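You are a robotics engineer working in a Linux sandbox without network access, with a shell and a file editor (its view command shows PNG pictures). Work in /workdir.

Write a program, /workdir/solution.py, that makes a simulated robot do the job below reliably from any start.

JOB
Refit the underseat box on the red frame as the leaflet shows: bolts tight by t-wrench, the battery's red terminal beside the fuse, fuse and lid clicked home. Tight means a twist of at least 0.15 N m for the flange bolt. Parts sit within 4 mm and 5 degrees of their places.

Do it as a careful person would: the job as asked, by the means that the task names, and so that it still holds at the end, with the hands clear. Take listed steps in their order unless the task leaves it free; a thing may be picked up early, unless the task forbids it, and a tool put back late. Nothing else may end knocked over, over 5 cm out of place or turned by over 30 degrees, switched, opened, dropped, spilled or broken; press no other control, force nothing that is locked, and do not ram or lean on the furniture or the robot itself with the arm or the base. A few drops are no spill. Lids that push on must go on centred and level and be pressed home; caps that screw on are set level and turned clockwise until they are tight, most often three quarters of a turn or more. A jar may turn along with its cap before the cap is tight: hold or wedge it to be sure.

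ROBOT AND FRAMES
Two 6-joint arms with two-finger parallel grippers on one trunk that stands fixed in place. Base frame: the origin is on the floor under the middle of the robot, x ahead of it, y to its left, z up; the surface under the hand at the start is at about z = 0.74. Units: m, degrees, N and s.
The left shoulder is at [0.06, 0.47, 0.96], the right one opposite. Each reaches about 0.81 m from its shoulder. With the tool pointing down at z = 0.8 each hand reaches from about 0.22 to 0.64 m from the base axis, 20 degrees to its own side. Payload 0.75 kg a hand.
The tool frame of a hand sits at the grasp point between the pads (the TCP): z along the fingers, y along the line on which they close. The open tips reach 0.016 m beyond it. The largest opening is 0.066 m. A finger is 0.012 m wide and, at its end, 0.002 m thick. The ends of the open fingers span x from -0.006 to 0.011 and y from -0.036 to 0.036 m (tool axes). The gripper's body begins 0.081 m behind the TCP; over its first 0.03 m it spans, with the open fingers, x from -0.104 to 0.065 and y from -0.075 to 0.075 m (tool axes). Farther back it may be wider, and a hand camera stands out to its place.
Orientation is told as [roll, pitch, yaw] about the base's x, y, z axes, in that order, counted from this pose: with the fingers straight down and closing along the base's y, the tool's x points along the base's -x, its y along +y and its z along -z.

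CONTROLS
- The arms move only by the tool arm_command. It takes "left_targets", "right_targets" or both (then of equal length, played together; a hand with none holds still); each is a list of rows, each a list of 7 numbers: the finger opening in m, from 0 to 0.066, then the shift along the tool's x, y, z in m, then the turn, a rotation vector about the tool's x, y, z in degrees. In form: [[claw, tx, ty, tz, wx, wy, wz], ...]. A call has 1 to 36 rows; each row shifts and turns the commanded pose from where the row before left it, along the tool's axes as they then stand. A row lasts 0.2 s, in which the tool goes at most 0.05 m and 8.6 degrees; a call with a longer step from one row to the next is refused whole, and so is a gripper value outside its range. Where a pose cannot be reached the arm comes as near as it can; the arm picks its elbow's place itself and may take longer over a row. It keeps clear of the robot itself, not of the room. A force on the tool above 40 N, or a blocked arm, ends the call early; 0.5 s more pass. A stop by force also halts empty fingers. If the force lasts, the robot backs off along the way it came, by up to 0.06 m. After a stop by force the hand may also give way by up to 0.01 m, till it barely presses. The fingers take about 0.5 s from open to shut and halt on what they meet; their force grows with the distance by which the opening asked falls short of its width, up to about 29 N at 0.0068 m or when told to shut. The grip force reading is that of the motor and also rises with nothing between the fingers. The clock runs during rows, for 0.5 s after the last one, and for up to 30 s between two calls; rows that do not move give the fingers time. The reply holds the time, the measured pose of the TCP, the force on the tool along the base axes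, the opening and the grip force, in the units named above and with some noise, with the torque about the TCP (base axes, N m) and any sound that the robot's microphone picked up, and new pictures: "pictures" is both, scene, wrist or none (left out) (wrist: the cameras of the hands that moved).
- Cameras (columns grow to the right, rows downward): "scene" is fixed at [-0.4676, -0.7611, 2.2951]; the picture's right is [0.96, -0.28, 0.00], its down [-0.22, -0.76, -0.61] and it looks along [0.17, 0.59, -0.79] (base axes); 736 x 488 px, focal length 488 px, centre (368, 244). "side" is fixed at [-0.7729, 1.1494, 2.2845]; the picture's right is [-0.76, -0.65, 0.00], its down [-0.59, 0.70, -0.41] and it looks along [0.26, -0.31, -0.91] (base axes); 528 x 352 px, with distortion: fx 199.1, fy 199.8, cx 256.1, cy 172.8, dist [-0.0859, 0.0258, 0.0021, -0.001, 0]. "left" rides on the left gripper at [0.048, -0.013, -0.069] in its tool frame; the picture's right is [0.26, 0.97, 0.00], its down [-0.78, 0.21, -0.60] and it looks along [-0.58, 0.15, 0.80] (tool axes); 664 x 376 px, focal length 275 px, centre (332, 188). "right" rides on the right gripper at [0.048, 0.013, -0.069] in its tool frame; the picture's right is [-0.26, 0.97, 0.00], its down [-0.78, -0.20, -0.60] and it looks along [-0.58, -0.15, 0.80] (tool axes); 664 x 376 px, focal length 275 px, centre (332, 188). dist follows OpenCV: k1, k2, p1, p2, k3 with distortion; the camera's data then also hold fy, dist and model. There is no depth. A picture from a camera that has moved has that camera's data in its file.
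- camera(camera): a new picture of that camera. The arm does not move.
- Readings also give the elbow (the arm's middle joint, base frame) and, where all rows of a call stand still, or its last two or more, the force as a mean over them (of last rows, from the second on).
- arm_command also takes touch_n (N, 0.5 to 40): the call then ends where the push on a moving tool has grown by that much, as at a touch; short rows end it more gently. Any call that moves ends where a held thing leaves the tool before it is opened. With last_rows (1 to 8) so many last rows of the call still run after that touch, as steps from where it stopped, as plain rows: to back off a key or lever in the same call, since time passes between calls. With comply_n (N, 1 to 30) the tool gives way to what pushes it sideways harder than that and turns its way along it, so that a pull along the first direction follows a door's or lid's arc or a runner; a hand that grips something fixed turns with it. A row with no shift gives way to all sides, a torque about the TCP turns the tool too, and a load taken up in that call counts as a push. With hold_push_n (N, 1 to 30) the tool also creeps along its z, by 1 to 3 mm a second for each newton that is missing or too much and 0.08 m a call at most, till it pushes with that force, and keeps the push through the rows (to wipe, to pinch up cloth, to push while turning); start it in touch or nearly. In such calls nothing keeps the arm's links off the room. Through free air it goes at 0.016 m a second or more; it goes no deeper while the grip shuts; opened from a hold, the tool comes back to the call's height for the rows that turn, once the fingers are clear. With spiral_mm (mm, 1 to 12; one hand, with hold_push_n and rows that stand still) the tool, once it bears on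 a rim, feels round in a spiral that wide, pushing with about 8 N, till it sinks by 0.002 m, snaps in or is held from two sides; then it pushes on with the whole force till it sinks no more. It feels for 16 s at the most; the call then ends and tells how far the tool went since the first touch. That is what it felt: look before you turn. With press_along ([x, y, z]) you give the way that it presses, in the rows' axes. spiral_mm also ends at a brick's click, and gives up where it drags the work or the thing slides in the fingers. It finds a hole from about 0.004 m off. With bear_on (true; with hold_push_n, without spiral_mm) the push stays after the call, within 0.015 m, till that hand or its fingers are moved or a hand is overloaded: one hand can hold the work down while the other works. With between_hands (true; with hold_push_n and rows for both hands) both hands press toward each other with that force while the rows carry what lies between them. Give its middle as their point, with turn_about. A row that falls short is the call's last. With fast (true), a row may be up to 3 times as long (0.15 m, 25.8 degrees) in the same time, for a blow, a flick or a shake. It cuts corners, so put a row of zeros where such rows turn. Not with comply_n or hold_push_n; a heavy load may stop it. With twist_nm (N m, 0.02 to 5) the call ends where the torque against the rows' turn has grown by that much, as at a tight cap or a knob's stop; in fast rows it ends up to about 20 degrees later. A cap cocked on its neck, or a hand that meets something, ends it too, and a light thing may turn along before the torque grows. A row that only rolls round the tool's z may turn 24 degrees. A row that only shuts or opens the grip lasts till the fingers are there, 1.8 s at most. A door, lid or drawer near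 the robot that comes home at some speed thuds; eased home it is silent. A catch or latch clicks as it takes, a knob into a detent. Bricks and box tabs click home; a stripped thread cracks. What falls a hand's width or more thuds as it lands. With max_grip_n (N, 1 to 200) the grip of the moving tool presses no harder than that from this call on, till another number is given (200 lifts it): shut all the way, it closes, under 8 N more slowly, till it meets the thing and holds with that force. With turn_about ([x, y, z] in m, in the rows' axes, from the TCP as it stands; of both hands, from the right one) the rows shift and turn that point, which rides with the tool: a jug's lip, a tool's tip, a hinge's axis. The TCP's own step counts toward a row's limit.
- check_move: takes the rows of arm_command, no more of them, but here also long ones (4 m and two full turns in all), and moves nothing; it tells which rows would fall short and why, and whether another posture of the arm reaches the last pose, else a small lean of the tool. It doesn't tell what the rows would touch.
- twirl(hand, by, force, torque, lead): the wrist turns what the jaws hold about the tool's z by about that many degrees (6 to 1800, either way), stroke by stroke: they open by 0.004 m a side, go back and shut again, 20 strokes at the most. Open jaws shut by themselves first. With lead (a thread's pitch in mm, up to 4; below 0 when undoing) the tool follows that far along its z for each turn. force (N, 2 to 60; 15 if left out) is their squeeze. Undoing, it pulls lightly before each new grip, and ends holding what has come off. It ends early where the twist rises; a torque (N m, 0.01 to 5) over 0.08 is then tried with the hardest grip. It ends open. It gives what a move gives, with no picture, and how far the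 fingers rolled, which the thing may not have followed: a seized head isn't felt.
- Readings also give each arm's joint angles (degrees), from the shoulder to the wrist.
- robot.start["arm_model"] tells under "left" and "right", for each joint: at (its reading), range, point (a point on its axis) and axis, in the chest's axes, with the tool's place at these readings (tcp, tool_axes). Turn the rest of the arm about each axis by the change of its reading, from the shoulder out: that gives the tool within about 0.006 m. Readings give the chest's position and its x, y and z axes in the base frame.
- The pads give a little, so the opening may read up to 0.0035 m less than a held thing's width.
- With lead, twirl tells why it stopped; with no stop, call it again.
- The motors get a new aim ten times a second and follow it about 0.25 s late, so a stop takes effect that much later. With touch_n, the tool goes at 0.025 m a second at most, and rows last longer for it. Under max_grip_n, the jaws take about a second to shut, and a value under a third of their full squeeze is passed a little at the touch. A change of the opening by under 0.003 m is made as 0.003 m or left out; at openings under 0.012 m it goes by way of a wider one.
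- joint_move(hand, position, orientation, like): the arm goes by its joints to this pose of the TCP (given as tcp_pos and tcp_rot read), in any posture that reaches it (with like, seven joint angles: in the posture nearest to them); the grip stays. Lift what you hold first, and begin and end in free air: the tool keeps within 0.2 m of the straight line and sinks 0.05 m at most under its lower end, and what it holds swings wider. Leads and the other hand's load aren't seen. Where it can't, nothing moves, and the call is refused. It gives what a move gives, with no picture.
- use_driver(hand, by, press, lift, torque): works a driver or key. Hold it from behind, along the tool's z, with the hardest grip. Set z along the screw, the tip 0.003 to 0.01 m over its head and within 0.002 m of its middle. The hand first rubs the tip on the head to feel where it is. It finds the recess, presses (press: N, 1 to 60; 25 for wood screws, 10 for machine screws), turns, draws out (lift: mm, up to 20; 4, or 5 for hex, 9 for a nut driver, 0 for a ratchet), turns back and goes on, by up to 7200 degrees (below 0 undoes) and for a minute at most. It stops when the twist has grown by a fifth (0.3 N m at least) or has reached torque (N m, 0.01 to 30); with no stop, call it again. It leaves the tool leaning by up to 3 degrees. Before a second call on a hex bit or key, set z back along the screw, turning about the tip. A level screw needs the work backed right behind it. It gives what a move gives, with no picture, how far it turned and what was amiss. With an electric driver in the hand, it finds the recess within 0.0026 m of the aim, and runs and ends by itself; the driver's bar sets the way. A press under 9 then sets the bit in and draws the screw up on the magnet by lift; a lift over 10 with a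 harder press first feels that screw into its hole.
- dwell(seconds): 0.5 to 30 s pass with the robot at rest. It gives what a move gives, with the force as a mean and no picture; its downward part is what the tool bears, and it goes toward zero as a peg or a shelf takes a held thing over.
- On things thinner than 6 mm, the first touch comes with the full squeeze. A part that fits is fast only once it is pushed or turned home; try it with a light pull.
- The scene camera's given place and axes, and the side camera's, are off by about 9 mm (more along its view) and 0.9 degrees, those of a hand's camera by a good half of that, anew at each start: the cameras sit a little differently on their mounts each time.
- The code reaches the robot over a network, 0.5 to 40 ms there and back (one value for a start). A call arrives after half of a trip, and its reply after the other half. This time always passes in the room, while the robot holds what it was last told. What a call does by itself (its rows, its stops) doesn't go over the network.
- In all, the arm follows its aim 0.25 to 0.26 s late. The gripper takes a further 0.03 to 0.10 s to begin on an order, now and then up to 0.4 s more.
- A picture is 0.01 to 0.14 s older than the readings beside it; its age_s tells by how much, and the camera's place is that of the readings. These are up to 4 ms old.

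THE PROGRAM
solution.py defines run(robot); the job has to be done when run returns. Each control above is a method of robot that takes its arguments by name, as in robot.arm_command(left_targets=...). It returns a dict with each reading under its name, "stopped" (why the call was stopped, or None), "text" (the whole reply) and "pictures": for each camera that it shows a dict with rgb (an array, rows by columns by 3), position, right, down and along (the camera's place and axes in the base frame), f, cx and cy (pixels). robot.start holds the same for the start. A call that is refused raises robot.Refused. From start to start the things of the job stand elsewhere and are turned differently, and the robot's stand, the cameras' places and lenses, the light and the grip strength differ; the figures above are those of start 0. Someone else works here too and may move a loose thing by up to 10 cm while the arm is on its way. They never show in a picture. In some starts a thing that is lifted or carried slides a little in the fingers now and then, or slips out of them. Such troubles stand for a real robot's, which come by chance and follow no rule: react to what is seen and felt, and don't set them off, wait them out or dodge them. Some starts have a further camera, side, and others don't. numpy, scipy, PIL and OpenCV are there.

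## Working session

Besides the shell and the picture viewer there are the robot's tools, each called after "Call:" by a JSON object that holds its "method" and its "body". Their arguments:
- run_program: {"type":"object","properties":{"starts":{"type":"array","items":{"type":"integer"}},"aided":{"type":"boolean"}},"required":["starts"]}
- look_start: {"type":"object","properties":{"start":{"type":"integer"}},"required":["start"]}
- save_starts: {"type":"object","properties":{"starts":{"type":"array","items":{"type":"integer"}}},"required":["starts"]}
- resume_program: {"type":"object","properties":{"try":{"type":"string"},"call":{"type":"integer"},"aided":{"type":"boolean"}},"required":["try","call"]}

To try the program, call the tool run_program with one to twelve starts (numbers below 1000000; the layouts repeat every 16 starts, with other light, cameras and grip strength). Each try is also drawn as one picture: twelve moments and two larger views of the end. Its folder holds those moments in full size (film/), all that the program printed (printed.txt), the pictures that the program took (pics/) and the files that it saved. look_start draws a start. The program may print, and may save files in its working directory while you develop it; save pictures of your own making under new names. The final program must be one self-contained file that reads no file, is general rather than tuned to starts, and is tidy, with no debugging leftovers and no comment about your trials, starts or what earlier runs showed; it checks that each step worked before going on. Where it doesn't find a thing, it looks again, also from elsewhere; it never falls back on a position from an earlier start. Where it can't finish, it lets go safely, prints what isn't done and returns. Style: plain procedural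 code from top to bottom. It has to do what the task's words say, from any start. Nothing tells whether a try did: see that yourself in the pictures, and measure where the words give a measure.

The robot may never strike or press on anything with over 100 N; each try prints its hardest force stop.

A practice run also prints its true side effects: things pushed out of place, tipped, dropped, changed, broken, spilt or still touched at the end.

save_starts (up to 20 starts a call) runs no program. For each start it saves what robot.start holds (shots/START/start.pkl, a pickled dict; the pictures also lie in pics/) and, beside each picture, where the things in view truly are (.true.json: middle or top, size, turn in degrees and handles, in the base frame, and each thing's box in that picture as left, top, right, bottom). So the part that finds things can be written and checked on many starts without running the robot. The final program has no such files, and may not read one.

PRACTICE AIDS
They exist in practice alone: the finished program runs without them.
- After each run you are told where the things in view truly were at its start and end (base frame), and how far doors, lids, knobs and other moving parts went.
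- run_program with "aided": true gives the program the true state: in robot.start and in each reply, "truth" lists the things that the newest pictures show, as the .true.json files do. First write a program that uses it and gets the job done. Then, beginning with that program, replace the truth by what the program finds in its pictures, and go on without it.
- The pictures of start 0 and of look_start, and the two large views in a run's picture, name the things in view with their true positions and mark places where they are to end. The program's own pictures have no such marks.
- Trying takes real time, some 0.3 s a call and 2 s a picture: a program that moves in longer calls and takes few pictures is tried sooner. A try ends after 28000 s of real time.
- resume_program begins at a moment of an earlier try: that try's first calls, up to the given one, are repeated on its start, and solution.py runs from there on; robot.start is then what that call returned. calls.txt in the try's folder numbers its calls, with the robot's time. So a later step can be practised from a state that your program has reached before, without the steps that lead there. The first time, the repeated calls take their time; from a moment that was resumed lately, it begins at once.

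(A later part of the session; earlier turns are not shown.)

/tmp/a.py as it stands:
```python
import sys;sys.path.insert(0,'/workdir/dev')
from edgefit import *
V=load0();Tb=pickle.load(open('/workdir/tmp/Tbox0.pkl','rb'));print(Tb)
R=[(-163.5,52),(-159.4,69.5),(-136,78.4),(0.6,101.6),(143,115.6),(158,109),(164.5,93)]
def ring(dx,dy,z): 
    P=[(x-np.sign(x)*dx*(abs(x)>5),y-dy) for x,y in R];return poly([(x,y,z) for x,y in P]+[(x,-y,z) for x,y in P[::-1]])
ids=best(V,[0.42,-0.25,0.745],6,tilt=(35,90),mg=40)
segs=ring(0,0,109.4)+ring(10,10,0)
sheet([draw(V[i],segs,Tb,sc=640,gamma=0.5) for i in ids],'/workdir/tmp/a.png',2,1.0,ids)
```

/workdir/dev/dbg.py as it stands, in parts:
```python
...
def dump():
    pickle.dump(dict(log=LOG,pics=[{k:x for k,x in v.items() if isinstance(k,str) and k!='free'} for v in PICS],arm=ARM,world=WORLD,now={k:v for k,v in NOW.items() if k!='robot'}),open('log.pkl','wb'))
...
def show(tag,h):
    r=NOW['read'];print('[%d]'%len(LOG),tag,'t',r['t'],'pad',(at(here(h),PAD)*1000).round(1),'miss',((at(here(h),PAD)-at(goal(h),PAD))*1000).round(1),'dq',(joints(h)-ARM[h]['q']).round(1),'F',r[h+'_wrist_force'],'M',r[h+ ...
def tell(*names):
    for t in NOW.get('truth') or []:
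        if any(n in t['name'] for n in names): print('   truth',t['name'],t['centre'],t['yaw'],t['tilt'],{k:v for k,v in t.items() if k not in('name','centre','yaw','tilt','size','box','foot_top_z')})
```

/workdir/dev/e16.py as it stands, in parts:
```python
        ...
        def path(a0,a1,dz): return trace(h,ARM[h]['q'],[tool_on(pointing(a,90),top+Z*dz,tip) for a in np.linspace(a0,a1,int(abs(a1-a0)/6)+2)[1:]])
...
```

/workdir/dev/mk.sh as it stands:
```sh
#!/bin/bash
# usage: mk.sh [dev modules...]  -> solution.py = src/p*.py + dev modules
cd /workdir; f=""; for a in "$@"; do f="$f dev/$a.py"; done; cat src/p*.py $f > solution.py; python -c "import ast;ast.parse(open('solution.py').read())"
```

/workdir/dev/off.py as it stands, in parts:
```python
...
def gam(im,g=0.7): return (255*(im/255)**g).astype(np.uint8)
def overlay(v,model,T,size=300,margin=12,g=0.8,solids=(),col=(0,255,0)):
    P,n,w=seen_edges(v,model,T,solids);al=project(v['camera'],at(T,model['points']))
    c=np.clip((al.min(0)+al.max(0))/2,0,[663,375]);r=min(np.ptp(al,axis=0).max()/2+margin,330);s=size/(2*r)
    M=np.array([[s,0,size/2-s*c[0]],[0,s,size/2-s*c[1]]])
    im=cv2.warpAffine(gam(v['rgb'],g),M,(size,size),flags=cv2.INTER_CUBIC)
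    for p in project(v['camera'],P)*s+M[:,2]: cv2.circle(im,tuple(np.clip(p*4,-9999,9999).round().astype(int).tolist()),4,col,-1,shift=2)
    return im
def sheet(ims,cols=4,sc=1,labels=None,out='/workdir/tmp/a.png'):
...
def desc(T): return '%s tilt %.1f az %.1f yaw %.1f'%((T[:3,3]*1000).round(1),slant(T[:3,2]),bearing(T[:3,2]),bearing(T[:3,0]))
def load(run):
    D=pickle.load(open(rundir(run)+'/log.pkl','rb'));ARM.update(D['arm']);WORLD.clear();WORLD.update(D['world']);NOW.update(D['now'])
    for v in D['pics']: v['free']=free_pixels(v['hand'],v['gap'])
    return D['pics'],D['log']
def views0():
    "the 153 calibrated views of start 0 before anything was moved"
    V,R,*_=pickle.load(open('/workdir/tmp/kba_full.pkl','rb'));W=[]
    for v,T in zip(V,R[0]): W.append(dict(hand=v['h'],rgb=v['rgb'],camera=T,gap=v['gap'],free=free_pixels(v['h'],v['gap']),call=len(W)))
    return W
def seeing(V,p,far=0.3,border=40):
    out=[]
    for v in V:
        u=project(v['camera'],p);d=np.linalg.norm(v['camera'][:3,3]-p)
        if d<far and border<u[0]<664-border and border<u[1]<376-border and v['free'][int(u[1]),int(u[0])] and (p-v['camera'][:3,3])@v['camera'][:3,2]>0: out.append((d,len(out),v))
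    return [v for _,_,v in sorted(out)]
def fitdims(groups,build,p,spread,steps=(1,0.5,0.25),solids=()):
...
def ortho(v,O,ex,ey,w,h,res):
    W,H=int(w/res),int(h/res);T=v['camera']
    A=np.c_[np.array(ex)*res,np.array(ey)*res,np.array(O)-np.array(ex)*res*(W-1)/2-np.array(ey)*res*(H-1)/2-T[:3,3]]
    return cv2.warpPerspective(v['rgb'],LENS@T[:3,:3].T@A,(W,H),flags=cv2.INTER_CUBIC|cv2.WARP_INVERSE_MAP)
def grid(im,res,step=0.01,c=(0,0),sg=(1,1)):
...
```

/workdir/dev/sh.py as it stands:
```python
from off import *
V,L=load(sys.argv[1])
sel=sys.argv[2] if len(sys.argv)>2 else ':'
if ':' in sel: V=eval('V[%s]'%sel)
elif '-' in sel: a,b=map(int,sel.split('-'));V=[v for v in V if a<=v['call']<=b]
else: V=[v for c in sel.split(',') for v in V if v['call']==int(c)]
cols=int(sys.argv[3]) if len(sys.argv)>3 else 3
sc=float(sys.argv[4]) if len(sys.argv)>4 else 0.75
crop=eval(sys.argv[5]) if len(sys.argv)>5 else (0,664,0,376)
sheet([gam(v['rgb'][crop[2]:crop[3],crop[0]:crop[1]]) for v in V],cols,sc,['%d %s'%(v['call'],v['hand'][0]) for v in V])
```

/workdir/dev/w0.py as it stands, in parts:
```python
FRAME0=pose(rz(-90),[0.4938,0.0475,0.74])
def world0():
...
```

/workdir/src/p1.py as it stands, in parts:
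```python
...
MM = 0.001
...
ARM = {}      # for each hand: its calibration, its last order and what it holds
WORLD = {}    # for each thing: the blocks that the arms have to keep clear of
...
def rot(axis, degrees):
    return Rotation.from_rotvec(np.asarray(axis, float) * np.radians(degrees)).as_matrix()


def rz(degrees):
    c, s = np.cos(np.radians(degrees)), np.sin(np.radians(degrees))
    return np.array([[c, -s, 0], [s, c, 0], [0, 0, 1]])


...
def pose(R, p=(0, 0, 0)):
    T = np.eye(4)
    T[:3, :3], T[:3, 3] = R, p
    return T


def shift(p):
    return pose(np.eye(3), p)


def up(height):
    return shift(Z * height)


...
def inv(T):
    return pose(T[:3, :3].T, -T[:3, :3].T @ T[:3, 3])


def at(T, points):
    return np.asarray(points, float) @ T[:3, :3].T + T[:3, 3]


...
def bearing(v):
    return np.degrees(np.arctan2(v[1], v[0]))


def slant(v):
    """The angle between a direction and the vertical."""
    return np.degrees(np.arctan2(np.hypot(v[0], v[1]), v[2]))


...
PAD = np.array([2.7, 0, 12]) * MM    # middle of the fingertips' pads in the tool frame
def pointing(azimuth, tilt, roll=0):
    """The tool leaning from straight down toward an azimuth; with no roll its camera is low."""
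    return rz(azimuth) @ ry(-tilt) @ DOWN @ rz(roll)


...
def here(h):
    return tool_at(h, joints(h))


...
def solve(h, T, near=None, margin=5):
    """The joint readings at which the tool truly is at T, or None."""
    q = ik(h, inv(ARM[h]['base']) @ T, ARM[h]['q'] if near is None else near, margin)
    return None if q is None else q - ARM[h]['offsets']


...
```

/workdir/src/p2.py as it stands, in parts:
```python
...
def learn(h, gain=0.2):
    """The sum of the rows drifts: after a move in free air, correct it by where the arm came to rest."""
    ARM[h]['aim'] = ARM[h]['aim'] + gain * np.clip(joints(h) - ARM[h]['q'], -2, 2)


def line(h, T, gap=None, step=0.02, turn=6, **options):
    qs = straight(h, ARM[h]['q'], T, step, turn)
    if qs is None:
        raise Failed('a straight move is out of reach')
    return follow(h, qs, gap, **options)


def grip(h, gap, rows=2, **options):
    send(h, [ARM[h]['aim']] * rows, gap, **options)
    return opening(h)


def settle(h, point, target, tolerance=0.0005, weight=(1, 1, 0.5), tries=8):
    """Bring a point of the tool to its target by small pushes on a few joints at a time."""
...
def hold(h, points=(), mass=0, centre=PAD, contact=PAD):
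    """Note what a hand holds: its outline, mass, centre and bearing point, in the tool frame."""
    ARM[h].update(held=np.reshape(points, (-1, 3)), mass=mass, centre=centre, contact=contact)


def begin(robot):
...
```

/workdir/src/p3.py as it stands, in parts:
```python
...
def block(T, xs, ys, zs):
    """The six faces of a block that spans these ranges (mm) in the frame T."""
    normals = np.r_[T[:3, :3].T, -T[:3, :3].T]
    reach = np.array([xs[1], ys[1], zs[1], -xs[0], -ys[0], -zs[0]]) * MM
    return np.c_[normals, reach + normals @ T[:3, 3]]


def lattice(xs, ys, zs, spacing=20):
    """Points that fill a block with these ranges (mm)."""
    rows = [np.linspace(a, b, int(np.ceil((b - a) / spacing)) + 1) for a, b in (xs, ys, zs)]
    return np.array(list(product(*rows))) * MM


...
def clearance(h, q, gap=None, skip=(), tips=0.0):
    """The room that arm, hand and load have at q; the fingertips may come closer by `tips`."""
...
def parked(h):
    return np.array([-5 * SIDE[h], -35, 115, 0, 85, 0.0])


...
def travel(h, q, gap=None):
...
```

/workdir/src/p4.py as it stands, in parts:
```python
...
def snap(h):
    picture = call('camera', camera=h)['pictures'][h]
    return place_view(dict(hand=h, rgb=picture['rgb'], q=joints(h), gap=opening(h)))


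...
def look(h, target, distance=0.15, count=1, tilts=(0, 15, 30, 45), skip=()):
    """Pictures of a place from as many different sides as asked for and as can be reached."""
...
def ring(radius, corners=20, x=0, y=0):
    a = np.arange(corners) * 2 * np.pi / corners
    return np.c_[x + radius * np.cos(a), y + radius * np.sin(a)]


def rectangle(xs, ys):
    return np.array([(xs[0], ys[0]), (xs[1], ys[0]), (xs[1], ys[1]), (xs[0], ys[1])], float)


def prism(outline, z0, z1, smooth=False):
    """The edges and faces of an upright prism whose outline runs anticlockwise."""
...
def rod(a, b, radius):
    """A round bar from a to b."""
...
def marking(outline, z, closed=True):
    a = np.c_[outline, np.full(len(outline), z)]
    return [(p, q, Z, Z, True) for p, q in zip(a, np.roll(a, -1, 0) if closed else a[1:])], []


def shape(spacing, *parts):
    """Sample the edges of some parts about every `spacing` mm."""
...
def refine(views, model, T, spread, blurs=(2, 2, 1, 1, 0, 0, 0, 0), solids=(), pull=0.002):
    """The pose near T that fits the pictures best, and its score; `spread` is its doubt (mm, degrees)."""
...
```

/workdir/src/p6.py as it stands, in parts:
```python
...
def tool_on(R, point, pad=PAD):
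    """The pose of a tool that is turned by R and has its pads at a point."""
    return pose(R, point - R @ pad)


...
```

View /workdir/tmp/a.png

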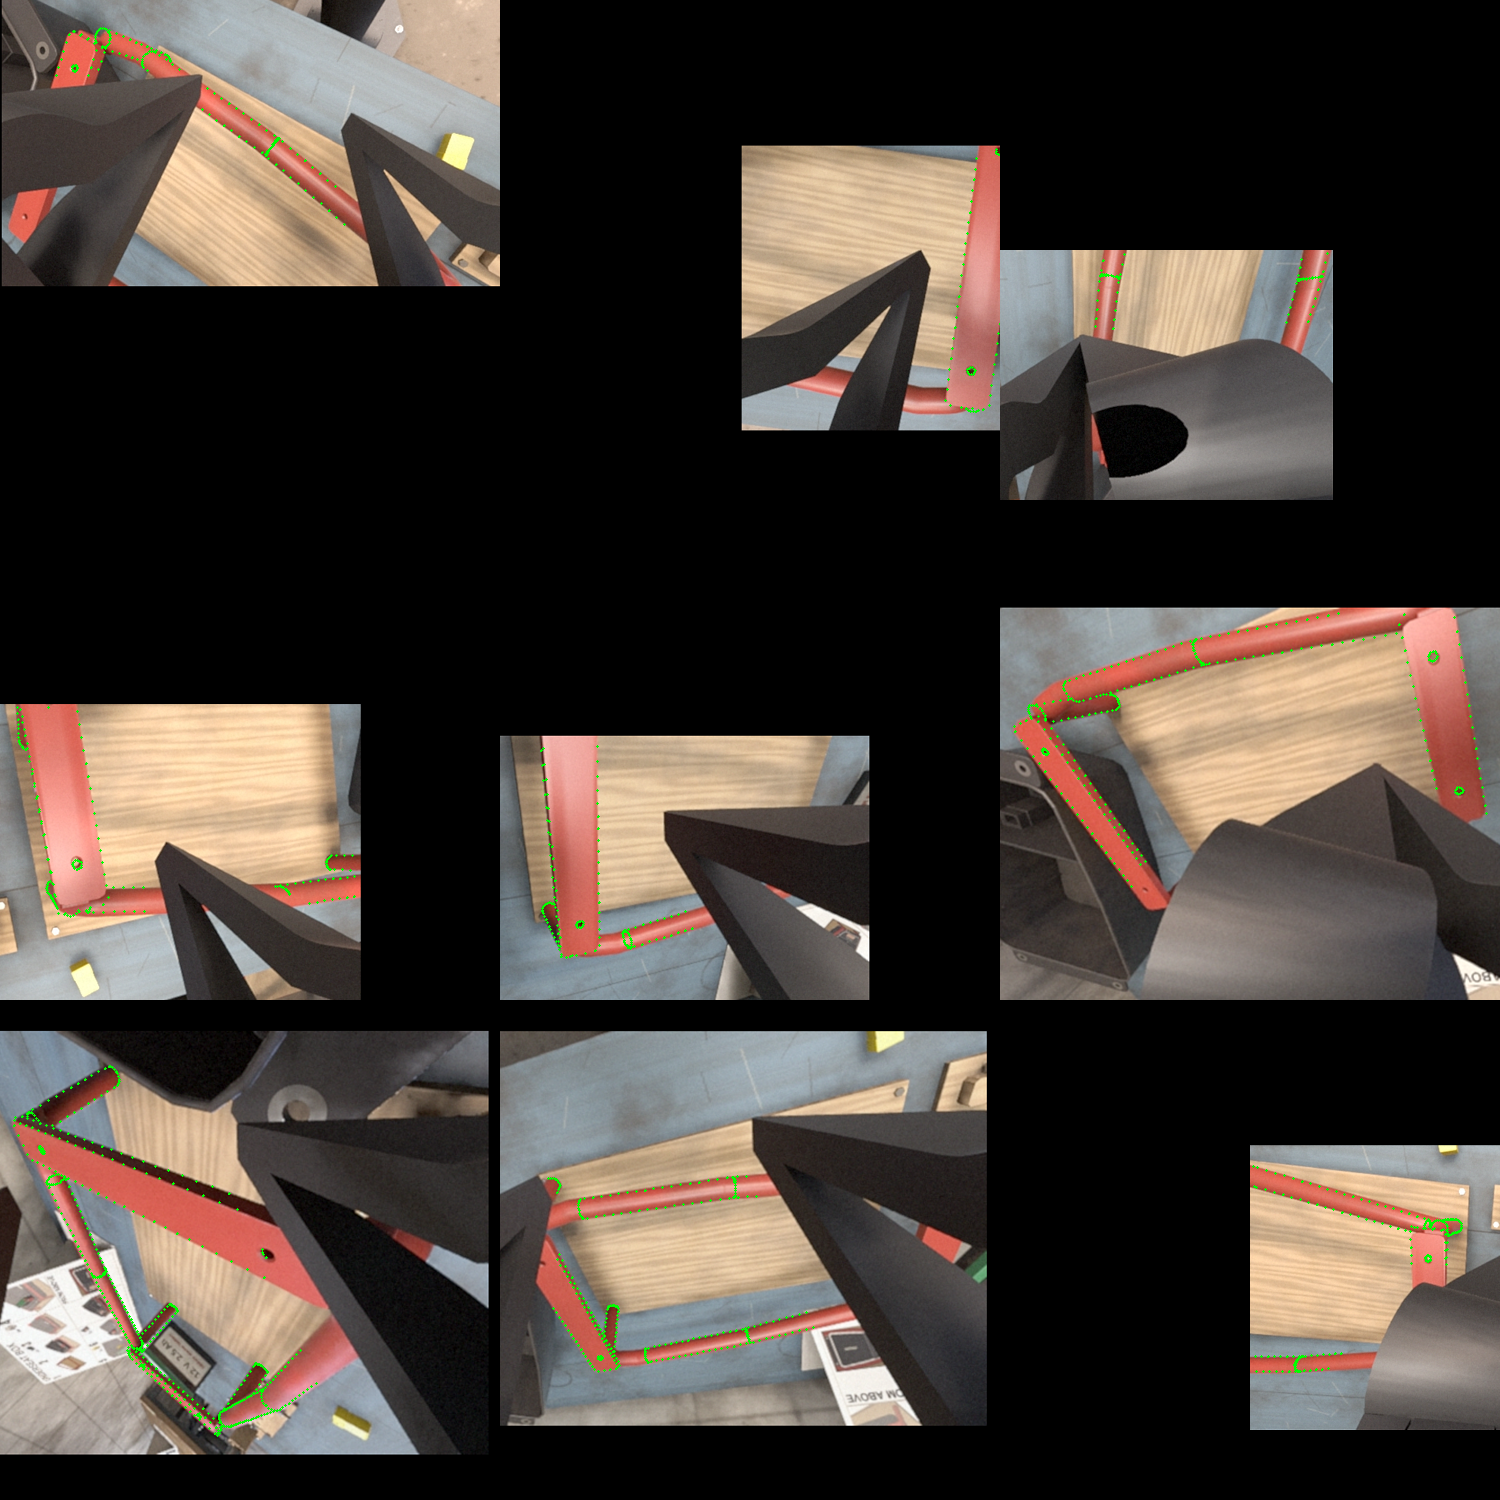

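```bash
cd /workdir/dev
cat > ../tmp/t1.py <<'EOF'
import sys;sys.path.insert(0,'/workdir/dev')
from off import *
V,L=load(27);V0=views0()
B0=pose(rz(-29.2),[0.5469,-0.3218,0.74]);B1=pose(rz(-90),[0.4947,0.0475,0.754])
v=seeing(V0,at(B0,[0,0,0.10]),0.45,10)+seeing(V0,at(B0,[0.1,0,0.10]),0.3,10)+seeing(V0,at(B0,[-0.1,0,0.10]),0.3,10);v=list({x['call']:x for x in v}.values());print(len(v))
v.sort(key=lambda x:-x['camera'][2,3]+np.linalg.norm(x['camera'][:2,3]-B0[:2,3]))
res=0.42/780
f=lambda x,B:grid(gam(ortho(x,at(B,[0,0,0.1094]),B[:3,0],-B[:3,1],0.42,0.26,res),0.5),res,sg=(1,-1))
sheet([f(x,B0) for x in v[:4]]+[f(x,B1) for x in V if x['call'] in(32,36)],2)
EOF
time OMP_NUM_THREADS=1 python ../tmp/t1.py
```

```text
44
real	0m0.772s
user	0m0.657s
sys	0m0.127s
```

View /workdir/tmp/a.png

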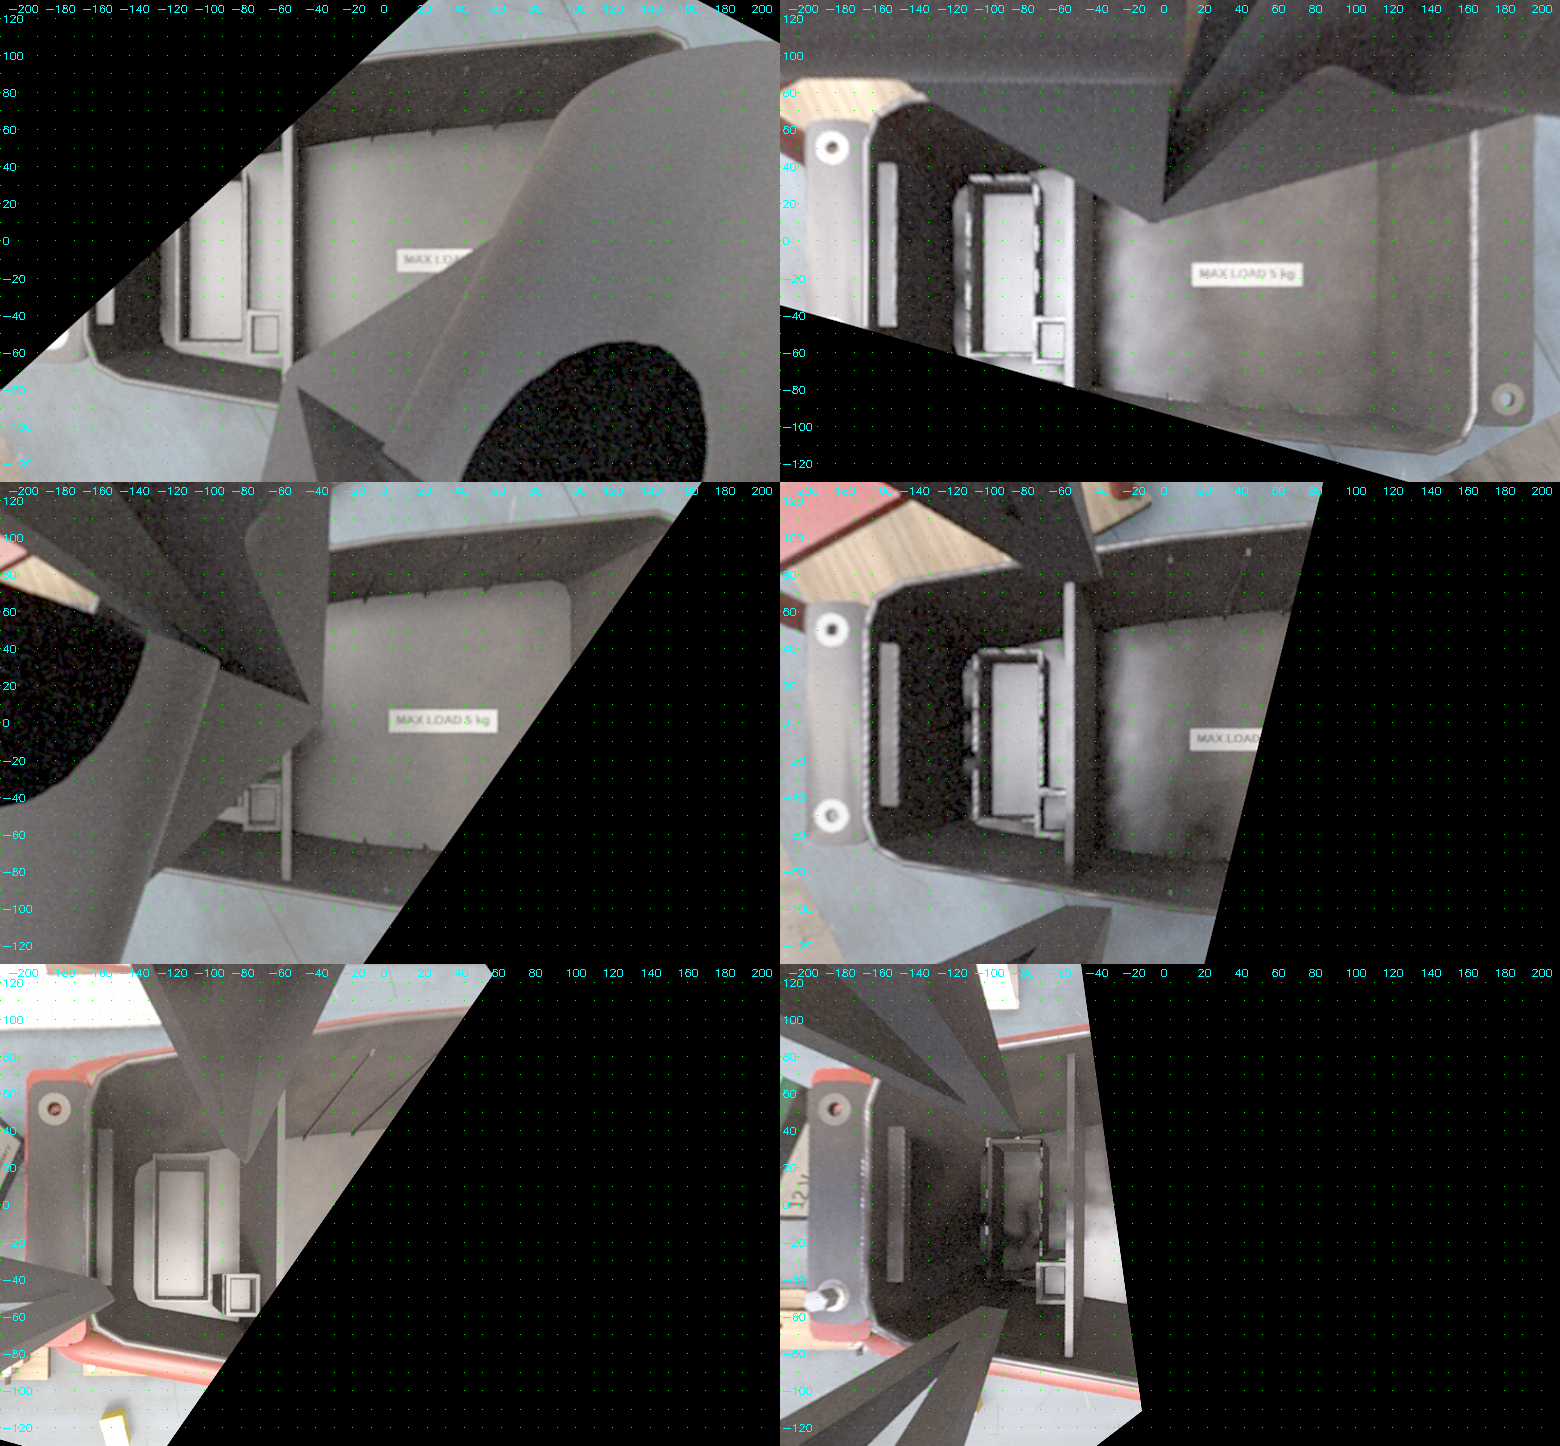

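```bash
cd /workdir; cat > src/p5.py <<'EOF'


# -------------------------------------------------- the things, in millimetres

def mirrored(half):
    """The outline of a thing whose half at positive y is given from its low x to its high x."""
    return np.array([(x, -y) for x, y in half] + list(half)[::-1], float)


def both(part):
    return [part(1), part(-1)]


HOLES = np.array([(-181.7, -50), (-181.7, 50), (181.7, -85), (181.7, 85)])
PLATES = ((-199, -165), (-79, 79)), ((165, 199), (-114, 114))
PLATE_TOP, BOX_RISE, COLLAR_TOP = 118.8, 14, 110
FRAME = shape(8, *[prism(rectangle(*plate), 112, PLATE_TOP) for plate in PLATES],
              *both(lambda s: rod((-175, 78 * s, 100), (-10, 110 * s, 100), 9)),
              *both(lambda s: rod((-10, 110 * s, 100), (128, 123 * s, 100), 9)),
              *both(lambda s: rod((186, 119 * s, 10), (186, 119 * s, 100), 9)),
              *both(lambda s: rod((-188, 78 * s, 10), (-188, 78 * s, 100), 9)),
              *[marking(ring(3, 12, *hole), PLATE_TOP) for hole in HOLES])

RIM = mirrored([(-163.5, 52), (-159.4, 69.5), (-136, 78.4), (0.6, 101.6), (143, 115.6), (158, 109), (164.5, 93)])
SOCKET = np.array([-70.8, -51.9, 73.6])
BOX = shape(5, marking(RIM, 109.4), marking(rectangle((-58, -53.5), (-86, 86)), 99.5),
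            marking(rectangle((-161.5, -152.6), (-45, 45)), 99.5),
            marking([(-166, 65), (-196.5, 65), (-196.5, -65), (-166, -65)], 109.4, False),
            marking([(166, 100), (196.5, 100), (196.5, -100), (166, -100)], 109.4, False),
            marking(rectangle((-11.2, 11.2), (-14.3, 14.3)) + SOCKET[:2], SOCKET[2]),
            marking(rectangle((-8.6, 8.6), (-11.6, 11.6)) + SOCKET[:2], SOCKET[2]),
            *[marking(ring(r, 16, *hole), COLLAR_TOP) for hole in HOLES for r in (3.7, 8.9)])
BATTERY = shape(4, prism(rectangle((-19, 19), (-56, 56)), 0, 85),
                marking(rectangle((-17, 7), (-55, -32.5)), 86.7), marking(rectangle((-17, 7), (32.5, 55)), 86.7))
LID_EDGE = mirrored([(-53.2, 52), (-48.5, 65), (-33.3, 71.8), (53, 86.2)])
LID = shape(4, marking(LID_EDGE, 3), marking(rectangle((-42.7, 4), (-35.5, 35.5)), 3.3),
            marking([(-30.5, -35.5), (-30.5, 35.5)], 3.3, False), prism(rectangle((16, 26), (-25.5, 25.5)), 3, 15))
FUSE = shape(1.5, prism(rectangle((-7, 7), (-10, 10)), 0, 22), prism(rectangle((-7.8, 7.8), (-10.6, 10.6)), 22, 34))
WRENCH = shape(4, prism(ring(8.2, 24), 0, 29, True), prism(ring(4.5, 24), 29, 155, True),
               rod((-90, 0, 159.5), (90, 0, 159.5), 4.5))


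def frame_blocks(T):
    tubes = [block(T @ pose(rz(turn * s), [0, 0.111 * s, 0]), xs, (-10, 10), (90, 110))
             for s in (1, -1) for turn, xs in ((11, (-200, 0)), (4.5, (0, 195)))]
    legs = [block(T @ shift(np.array([x, y * s, 0]) * MM), (-9, 9), (-9, 9), (0, 110))
            for s in (1, -1) for x, y in ((186, 119), (-188, 78))]
    plates = [block(T, *plate, (90, PLATE_TOP)) for plate in PLATES]
    return tubes + legs + plates + [block(T, (-205, 205), (-135, 135), (0, 10))]


def box_blocks(T):
    walls = []
    for a, b in zip(RIM, np.roll(RIM, -1, 0)):
        wall = T @ pose(rz(bearing(b - a)) @ rot(X, 4.5), np.r_[a, 109.4] * MM)
        walls.append(block(wall, (0, np.linalg.norm(b - a)), (0, 4), (-109.7, 0)))
    return walls + [block(T, (-197, -163), (-65, 65), (104, 110)), block(T, (164, 197), (-100, 100), (104, 110)),
                    block(T, (-58, -53.5), (-88, 88), (0, 99.5)), block(T, (-162, -152.6), (-45, 45), (90, 99.5)),
                    block(T, (-82, -58), (-66.2, -37.6), (0, SOCKET[2])), block(T, (-155, 155), (-70, 70), (0, 4.4))]


def battery_blocks(T):
    return [block(T, (-19.5, 19.5), (-56.5, 56.5), (0, 85))] + both(
        lambda s: block(T @ shift(Y * 0.044 * s), (-11, 1), (-6, 6), (0, 94)))


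def lid_blocks(T):
    return [block(T, (-53, 53), (-86, 86), (0, 3)), block(T, (16, 26), (-26, 26), (0, 19))]
EOF
cat > dev/w1.py <<'EOF'
def world1(B=pose(rz(-90),[0.4947,0.0475,0.754])):
    world0();WORLD['frame']=frame_blocks(FRAME0);WORLD['box']=box_blocks(B)
    WORLD['battery']=battery_blocks(pose(rz(-114.5),[0.5451,0.349,0.74]));WORLD['lid']=lid_blocks(pose(rz(169.4),[0.5983,0.5021,0.74]))
    WORLD['wrench']=[block(pose(rz(-107),[0.396,0.537,0.748]),(-90,90),(-5,5),(155,165)),WORLD['wrench'][0]]
EOF
cat > tmp/t1.py <<'EOF'
import sys;sys.path.insert(0,'/workdir/dev')
from off import *
V,L=load(27)
exec(open('/workdir/dev/w0.py').read());exec(open('/workdir/dev/w1.py').read())
B1=pose(rz(-90),[0.4947,0.0475,0.754])
v=[x for x in V if x['call'] in(32,34,36)]
B,s=refine(v,BOX,B1,[2,2,1,0.3,0.3,0.5]);print(desc(B),s)
sheet([overlay(x,BOX,B,600,g=0.6) for x in v],3)
world1(B);del WORLD['battery']
h='left';ARM['right']['q']=parked('right');hold(h)
G=B@shift([-0.1115,0,0.0044])
for depth in(0.012,0.02,0.03):
  for roll in(0,180):
    print(depth,roll,[(t,round(1000*clearance(h,solve(h,tool_on(pointing(0,t,roll),at(G,[0,0,0.085-depth])),parked(h)),0.044),1)) for t in range(0,61,5)])
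EOF
time OMP_NUM_THREADS=1 python tmp/t1.py
```

```text
[495.6  46.3 753.8] tilt 0.1 az 90.2 yaw -90.2 0.4997163531559472
0.012 0 [(0, np.float64(6.5)), (5, np.float64(6.5)), (10, np.float64(6.1)), (15, np.float64(4.6)), (20, np.float64(2.9)), (25, np.float64(2.9)), (30, np.float64(2.3)), (35, np.float64(1.1)), (40, np.float64(-0.7)), (45, np.float64(-6.1)), (50, np.float64(-6.9)), (55, np.float64(-6.2)), (60, np.float64(-6.0))]
0.012 180 [(0, np.float64(6.5)), (5, np.float64(6.2)), (10, np.float64(5.4)), (15, np.float64(3.3)), (20, np.float64(2.9)), (25, np.float64(2.9)), (30, np.float64(1.2)), (35, np.float64(-1.2)), (40, np.float64(-1.7)), (45, np.float64(-1.0)), (50, np.float64(-1.7)), (55, np.float64(-1.7)), (60, np.float64(-7.4))]
0.02 0 [(0, np.float64(2.8)), (5, np.float64(2.8)), (10, np.float64(2.8)), (15, np.float64(2.8)), (20, np.float64(1.4)), (25, np.float64(0.8)), (30, np.float64(-1.2)), (35, np.float64(-1.2)), (40, np.float64(-5.8)), (45, np.float64(-6.8)), (50, np.float64(-6.5)), (55, np.float64(-5.8)), (60, np.float64(-9.2))]
0.02 180 [(0, np.float64(2.8)), (5, np.float64(2.8)), (10, np.float64(2.8)), (15, np.float64(2.8)), (20, np.float64(0.8)), (25, np.float64(-1.2)), (30, np.float64(-1.2)), (35, np.float64(-1.9)), (40, np.float64(-1.1)), (45, np.float64(-1.6)), (50, np.float64(-1.7)), (55, np.float64(-7.2)), (60, np.float64(-10.5))]
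0.03 0 [(0, np.float64(1.0)), (5, np.float64(-0.5)), (10, np.float64(-1.2)), (15, np.float64(-1.2)), (20, np.float64(-1.2)), (25, np.float64(-1.7)), (30, np.float64(-2.0)), (35, np.float64(-7.3)), (40, np.float64(-8.8)), (45, np.float64(-8.2)), (50, np.float64(-3.7)), (55, np.float64(-10.5)), (60, np.float64(-12.7))]
0.03 180 [(0, np.float64(1.0)), (5, np.float64(-1.1)), (10, np.float64(-1.2)), (15, np.float64(-1.2)), (20, np.float64(-1.2)), (25, np.float64(-1.2)), (30, np.float64(-1.5)), (35, np.float64(-1.4)), (40, np.float64(-2.2)), (45, np.float64(-3.7)), (50, np.float64(-6.3)), (55, np.float64(-14.7)), (60, np.float64(-12.9))]
real	0m0.733s
user	0m0.665s
sys	0m0.068s
```

View /workdir/tmp/a.png

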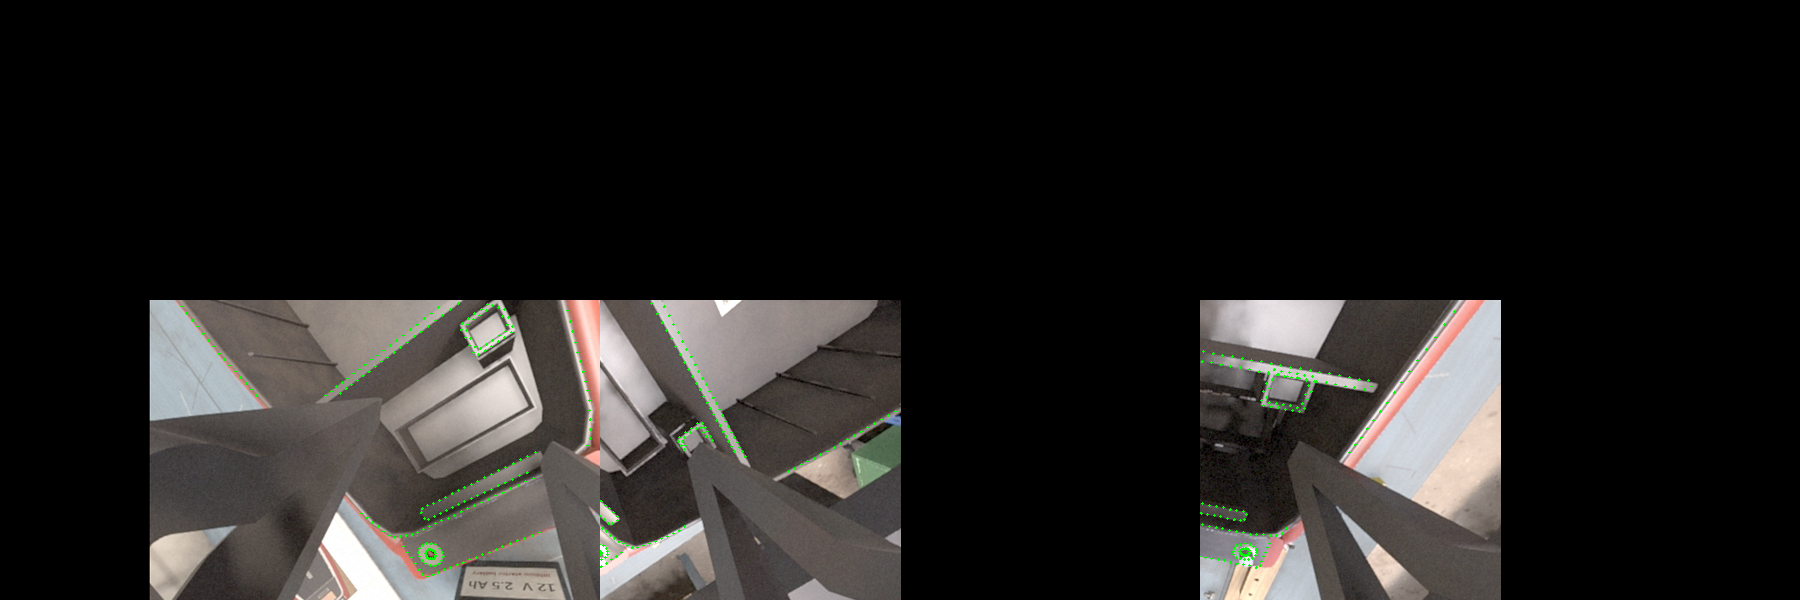

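```bash
cd /workdir; tail -3 runs/027_start0/calls.txt; cat > dev/e18.py <<'EOF'
def run(robot):
    begin(robot);BX=pose(rz(-90.2),[0.4956,0.0463,0.7538]);world1(BX)
    try:
        h='left'
        B=pose(rz(-114.5),[0.5451,0.349,0.74]);P=BX@shift([-0.1115,0,0.0044])
        G=inv(P)@tool_on(pointing(0,35,180),at(P,[0,0,0.085-0.016]))
        def st(tag):
            show(tag,h);snap(h);tell('slim')
        T=B@G;print(solve(h,T),solve(h,P@G))
        travel(h,solve(h,up(0.04)@T),0.06);del WORLD['battery'];line(h,T,step=0.008);learn(h);settle(h,PAD,at(T,PAD),0.001);grip(h,0);st('shut')
        I=inv(here(h))@B
        hold(h,at(I,lattice((-19,19),(-56,56),(0,85))),0.45,at(I,[0,0,0.042]),at(I,[0,0,0]))
        line(h,up(0.05)@T,step=0.008);st('up')
        v=PICS[-1];F,s=refine([v],BATTERY,v['tool']@I,[2,2,2,3,3,3]);print(desc(F),s,'expected',desc(v['tool']@I))
        T=P@inv(I);travel(h,solve(h,up(0.125)@T));st('over')
        v=PICS[-1];F,s=refine([v],BATTERY,v['tool']@I,[2,2,2,3,3,3]);print(desc(F),s,'expected',desc(v['tool']@I))
        look('right',at(P,[0,0,0.05]),0.2,1,tilts=(15,30),skip=('box',))
        line(h,up(0.032)@T,step=0.01);learn(h);settle(h,at(I,[0,0,0]),at(P,[0,0,0.032]),0.0006);st('hover');snap('right')
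        line(h,up(0.015)@T,step=0.004);st('in');snap('right')
        line(h,up(0.0)@T,step=0.004);st('down');snap('right')
        hold(h);grip(h,0.044);st('open');line(h,up(0.07)@T,step=0.008);st('out');snap('right')
    finally: dump()
EOF
dev/mk.sh dbg c1 w0 w1 e18
```

```text
514 629.1 s camera
515 631.5 s arm_command
516 631.5 s camera
```

Call:
{"method": "resume_program", "body": {"try": "027_start0", "call": 515, "aided": true}}

```text
start 0: the program ran to its end; ended at 676 s after 36 calls; force stops 0; side effects: none; picture: runs/028_start0/film.png
truly, at the start (base frame, m): underseat box middle [0.55, -0.319, 0.795], turned -29.0 degrees; slim battery middle [0.544, 0.352, 0.787], turned -114.0 degrees; flange bolt middle [0.442, 0.474, 0.747], turned -140.0 degrees; flange bolt middle [0.388, 0.484, 0.755], turned -108.0 degrees; flange bolt middle [0.429, 0.415, 0.747], turned 37.0 degrees; fuse block middle [0.307, 0.223, 0.748], turned -166.0 degrees; battery lid middle [0.597, 0.506, 0.749], turned 169.0 degrees; short t-wrench middle [0.395, 0.54, 0.83], turned 0.0 degrees; leaflet middle [0.794, 0.387, 0.873], turned -88.0 degrees
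truly, at the end (base frame, m): underseat box middle [0.496, 0.05, 0.809], turned -90.0 degrees; slim battery middle [0.498, 0.173, 0.832], turned -90.0 degrees; fuse block middle [0.307, 0.223, 0.748], turned -166.0 degrees; battery lid middle [0.597, 0.506, 0.749], turned 169.0 degrees; leaflet middle [0.794, 0.387, 0.873], turned -88.0 degrees; short t-wrench middle [0.395, 0.54, 0.83], turned -107.0 degrees
[ -10.715   25.112  113.499  -45.935   11.152 -121.396] [ -45.006   31.413   96.96  -132.633  -33.764  -79.21 ]
[7] shut t 642.4 pad [545.3 348.  810. ] miss [-0.4 -1.2  0.6] dq [-0.1 -0.1  0.1 -0.9  0.   1. ] F [0.7, 0.0, 1.9] M [0.09, 0.25, -0.12] gap 0.0388 29.3
   truth slim battery [0.544, 0.352, 0.787] -114.0 0 {}
[9] up t 644.7 pad [545.7 348.3 856.8] miss [ 0.6 -0.7 -2.2] dq [-0.   0.4 -0.  -0.8 -0.4  0.6] F [1.0, -0.5, -9.2] M [0.03, -0.23, 0.12] gap 0.0388 29.2
   truth slim battery [0.544, 0.352, 0.834] -114.0 0 {}
[544.7 348.4 787. ] tilt 0.3 az 47.3 yaw -114.4 0.4375939025732618 expected [545.1 348.9 786.8] tilt 0.4 az 37.4 yaw -114.0
[11] over t 650.5 pad [499. 157. 957.] miss [ 2.4 -0.   3.8] dq [-0.1 -0.1 -0.2  1.1  0.1  0.3] F [-1.1, 1.0, -4.9] M [0.09, 0.15, 0.08] gap 0.0388 28.7
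   truth slim battery [0.499, 0.16, 0.934] -91.0 1 {}
[500.2 157.5 887.5] tilt 1.5 az -162.4 yaw -90.8 0.5417898940663178 expected [499.6 158.6 887. ] tilt 1.2 az -145.1 yaw -90.9
[23] hover t 667.4 pad [494.8 151.7 861.6] miss [0. 0. 0.] dq [0. 0. 0. 0. 0. 0.] F [0.4, -0.6, -5.5] M [0.22, 0.0, 0.1] gap 0.0388 29.8
   truth slim battery [0.496, 0.157, 0.839] -95.0 5 {}
[26] in t 669.4 pad [501.6 152.3 857.4] miss [ 5.  -4.7 14.2] dq [-0.1 -1.  -0.6  1.1  0.1  0.2] F [-1.2, 0.1, 4.6] M [0.09, -0.04, 0.07] gap 0.0388 29.0
   truth slim battery [0.501, 0.156, 0.835] -91.0 0 {}
[29] down t 671.1 pad [506.1 150.  857.3] miss [ 9.5 -7.  29.1] dq [-0.1 -2.3 -0.9  1.8 -0.1  0.5] F [-5.6, 4.2, 15.3] M [0.38, -0.33, 0.12] gap 0.0388 29.0
   truth slim battery [0.505, 0.153, 0.835] -92.0 0 {}
[32] open t 673.2 pad [505.2 149.7 857.2] miss [ 8.7 -7.3 29. ] dq [-0.2 -2.3 -1.   1.5 -0.3  0.8] F [-2.9, 2.3, -0.6] M [-0.18, -0.08, -0.15] gap 0.0437 0.0
   truth slim battery [0.505, 0.153, 0.835] -92.0 0 {}
[34] out t 676.0 pad [494.5 158.4 894.9] miss [-2.1  1.4 -3.4] dq [-0.   0.   0.5 -0.   0.2 -0.6] F [0.3, -0.3, -2.2] M [-0.06, 0.05, 0.05] gap 0.0437 0.0
   truth slim battery [0.498, 0.173, 0.832] -90.0 22 {}
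```

```bash
cd /workdir/dev; python sh.py 28 0:15 3 0.7
```

```text
(no output)
```

View /workdir/tmp/a.png

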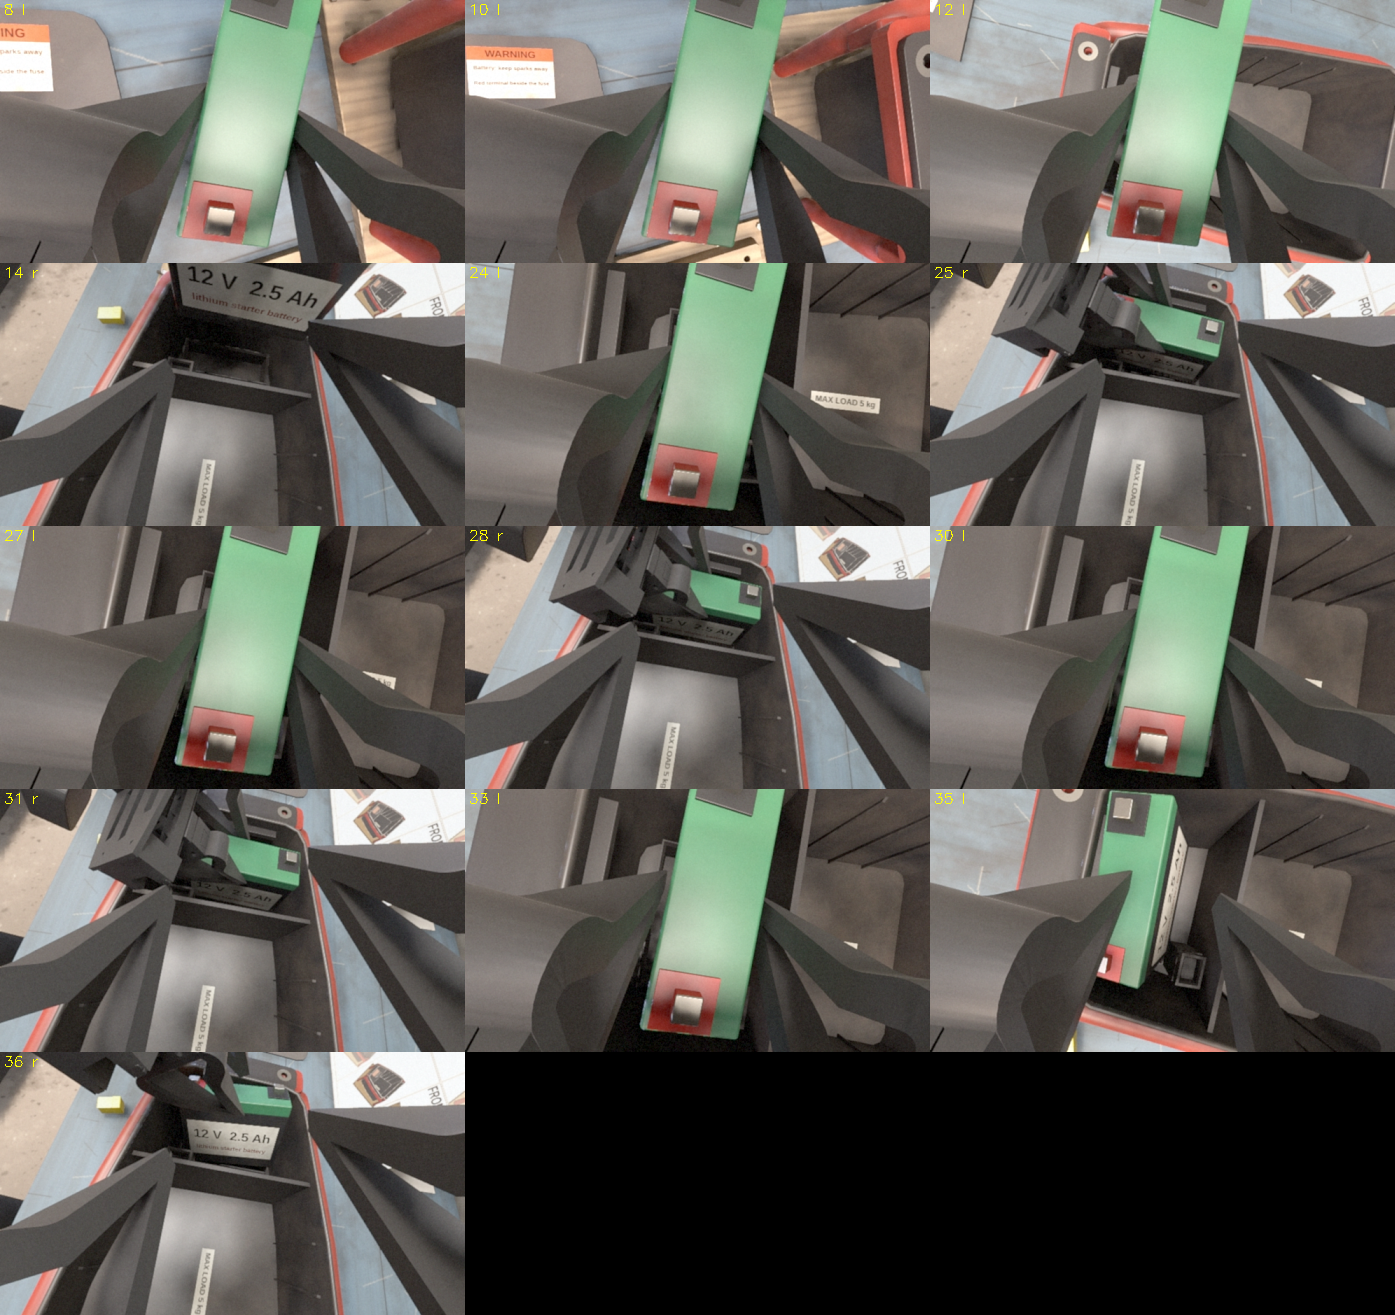

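```bash
cd /workdir; cat > tmp/t1.py <<'EOF'
import sys;sys.path.insert(0,'/workdir/dev')
from off import *
V,L=load(27);V0=views0()
B0=pose(rz(-29.2),[0.5469,-0.3218,0.74]);B1=pose(rz(-90.2),[0.4956,0.0463,0.7538])
v1=[x for x in V if x['call'] in(32,34,36)]
v0=[x for x in seeing(V0,at(B0,[-0.11,0,0.03]),0.35,30) if slant(x['camera'][:3,3]-at(B0,[-0.11,0,0.03]))<22];print(len(v0))
B0,s=refine(v0,BOX,B0,[2,2,0.5,0.1,0.1,0.5]);print(desc(B0),s)
res=0.1/380
f=lambda x,B:grid(gam(ortho(x,at(B,[-0.1,0,0.034]),B[:3,0],-B[:3,1],0.1,0.16,res),0.5),res,c=(-0.1,0),sg=(1,-1))
sheet([f(x,B1) for x in v1]+[f(x,B0) for x in v0[:5]],4)
def well(x0,x1,y0,y1,t,z): return shape(3,marking(rectangle((x0,x1),(y0,y1)),z),marking(rectangle((x0-t,x1+t),(y0-t,y1+t)),z))
fitdims([[v0,B0],[v1,B1]],well,dict(x0=-132.5,x1=-90.5,y0=-58.5,y1=58.5,t=3,z=34),[0,0,0,0,0,0])
def sock(x0,x1,y0,y1,t,z): return shape(2,marking(rectangle((x0,x1),(y0,y1)),z),marking(rectangle((x0-t,x1+t),(y0-t,y1+t)),z))
fitdims([[v0,B0],[v1,B1]],sock,dict(x0=-79.4,x1=-62.2,y0=-63.5,y1=-40.3,t=2.6,z=73.6),[0,0,0,0,0,0])
EOF
time OMP_NUM_THREADS=1 python tmp/t1.py
```

```text
13
[ 547.  -321.7  739.9] tilt 0.0 az 167.6 yaw -29.2 0.5050510264951871
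{'x0': -131.5, 'x1': -91.5, 'y0': -56.5, 'y1': 57.5, 't': 2, 'z': 35} 0.4267 ['[ 547.  -321.7  739.9] tilt 0.0 az 167.6 yaw -29.2', '[495.6  46.3 753.8] tilt 0.0 az 0.0 yaw -90.2']
{'x0': -132.0, 'x1': -91.5, 'y0': -56.5, 'y1': 58.5, 't': 1.5, 'z': 34.5} 0.4335 ['[ 547.  -321.7  739.9] tilt 0.0 az 167.6 yaw -29.2', '[495.6  46.3 753.8] tilt 0.0 az 0.0 yaw -90.2']
{'x0': -132.0, 'x1': -91.0, 'y0': -58.0, 'y1': 58.5, 't': 1.25, 'z': 34.25} 0.4476 ['[ 547.  -321.7  739.9] tilt 0.0 az 167.6 yaw -29.2', '[495.6  46.3 753.8] tilt 0.0 az 0.0 yaw -90.2']
{'x0': -79.4, 'x1': -62.2, 'y0': -63.5, 'y1': -40.3, 't': 2.6, 'z': 73.6} 0.4647 ['[ 547.  -321.7  739.9] tilt 0.0 az 167.6 yaw -29.2', '[495.6  46.3 753.8] tilt 0.0 az 0.0 yaw -90.2']
{'x0': -79.4, 'x1': -62.7, 'y0': -63.5, 'y1': -40.8, 't': 2.6, 'z': 73.6} 0.4714 ['[ 547.  -321.7  739.9] tilt 0.0 az 167.6 yaw -29.2', '[495.6  46.3 753.8] tilt 0.0 az 0.0 yaw -90.2']
{'x0': -79.4, 'x1': -62.45, 'y0': -63.5, 'y1': -40.55, 't': 2.6, 'z': 73.6} 0.4743 ['[ 547.  -321.7  739.9] tilt 0.0 az 167.6 yaw -29.2', '[495.6  46.3 753.8] tilt 0.0 az 0.0 yaw -90.2']
real	0m3.446s
user	0m3.078s
sys	0m0.314s
```

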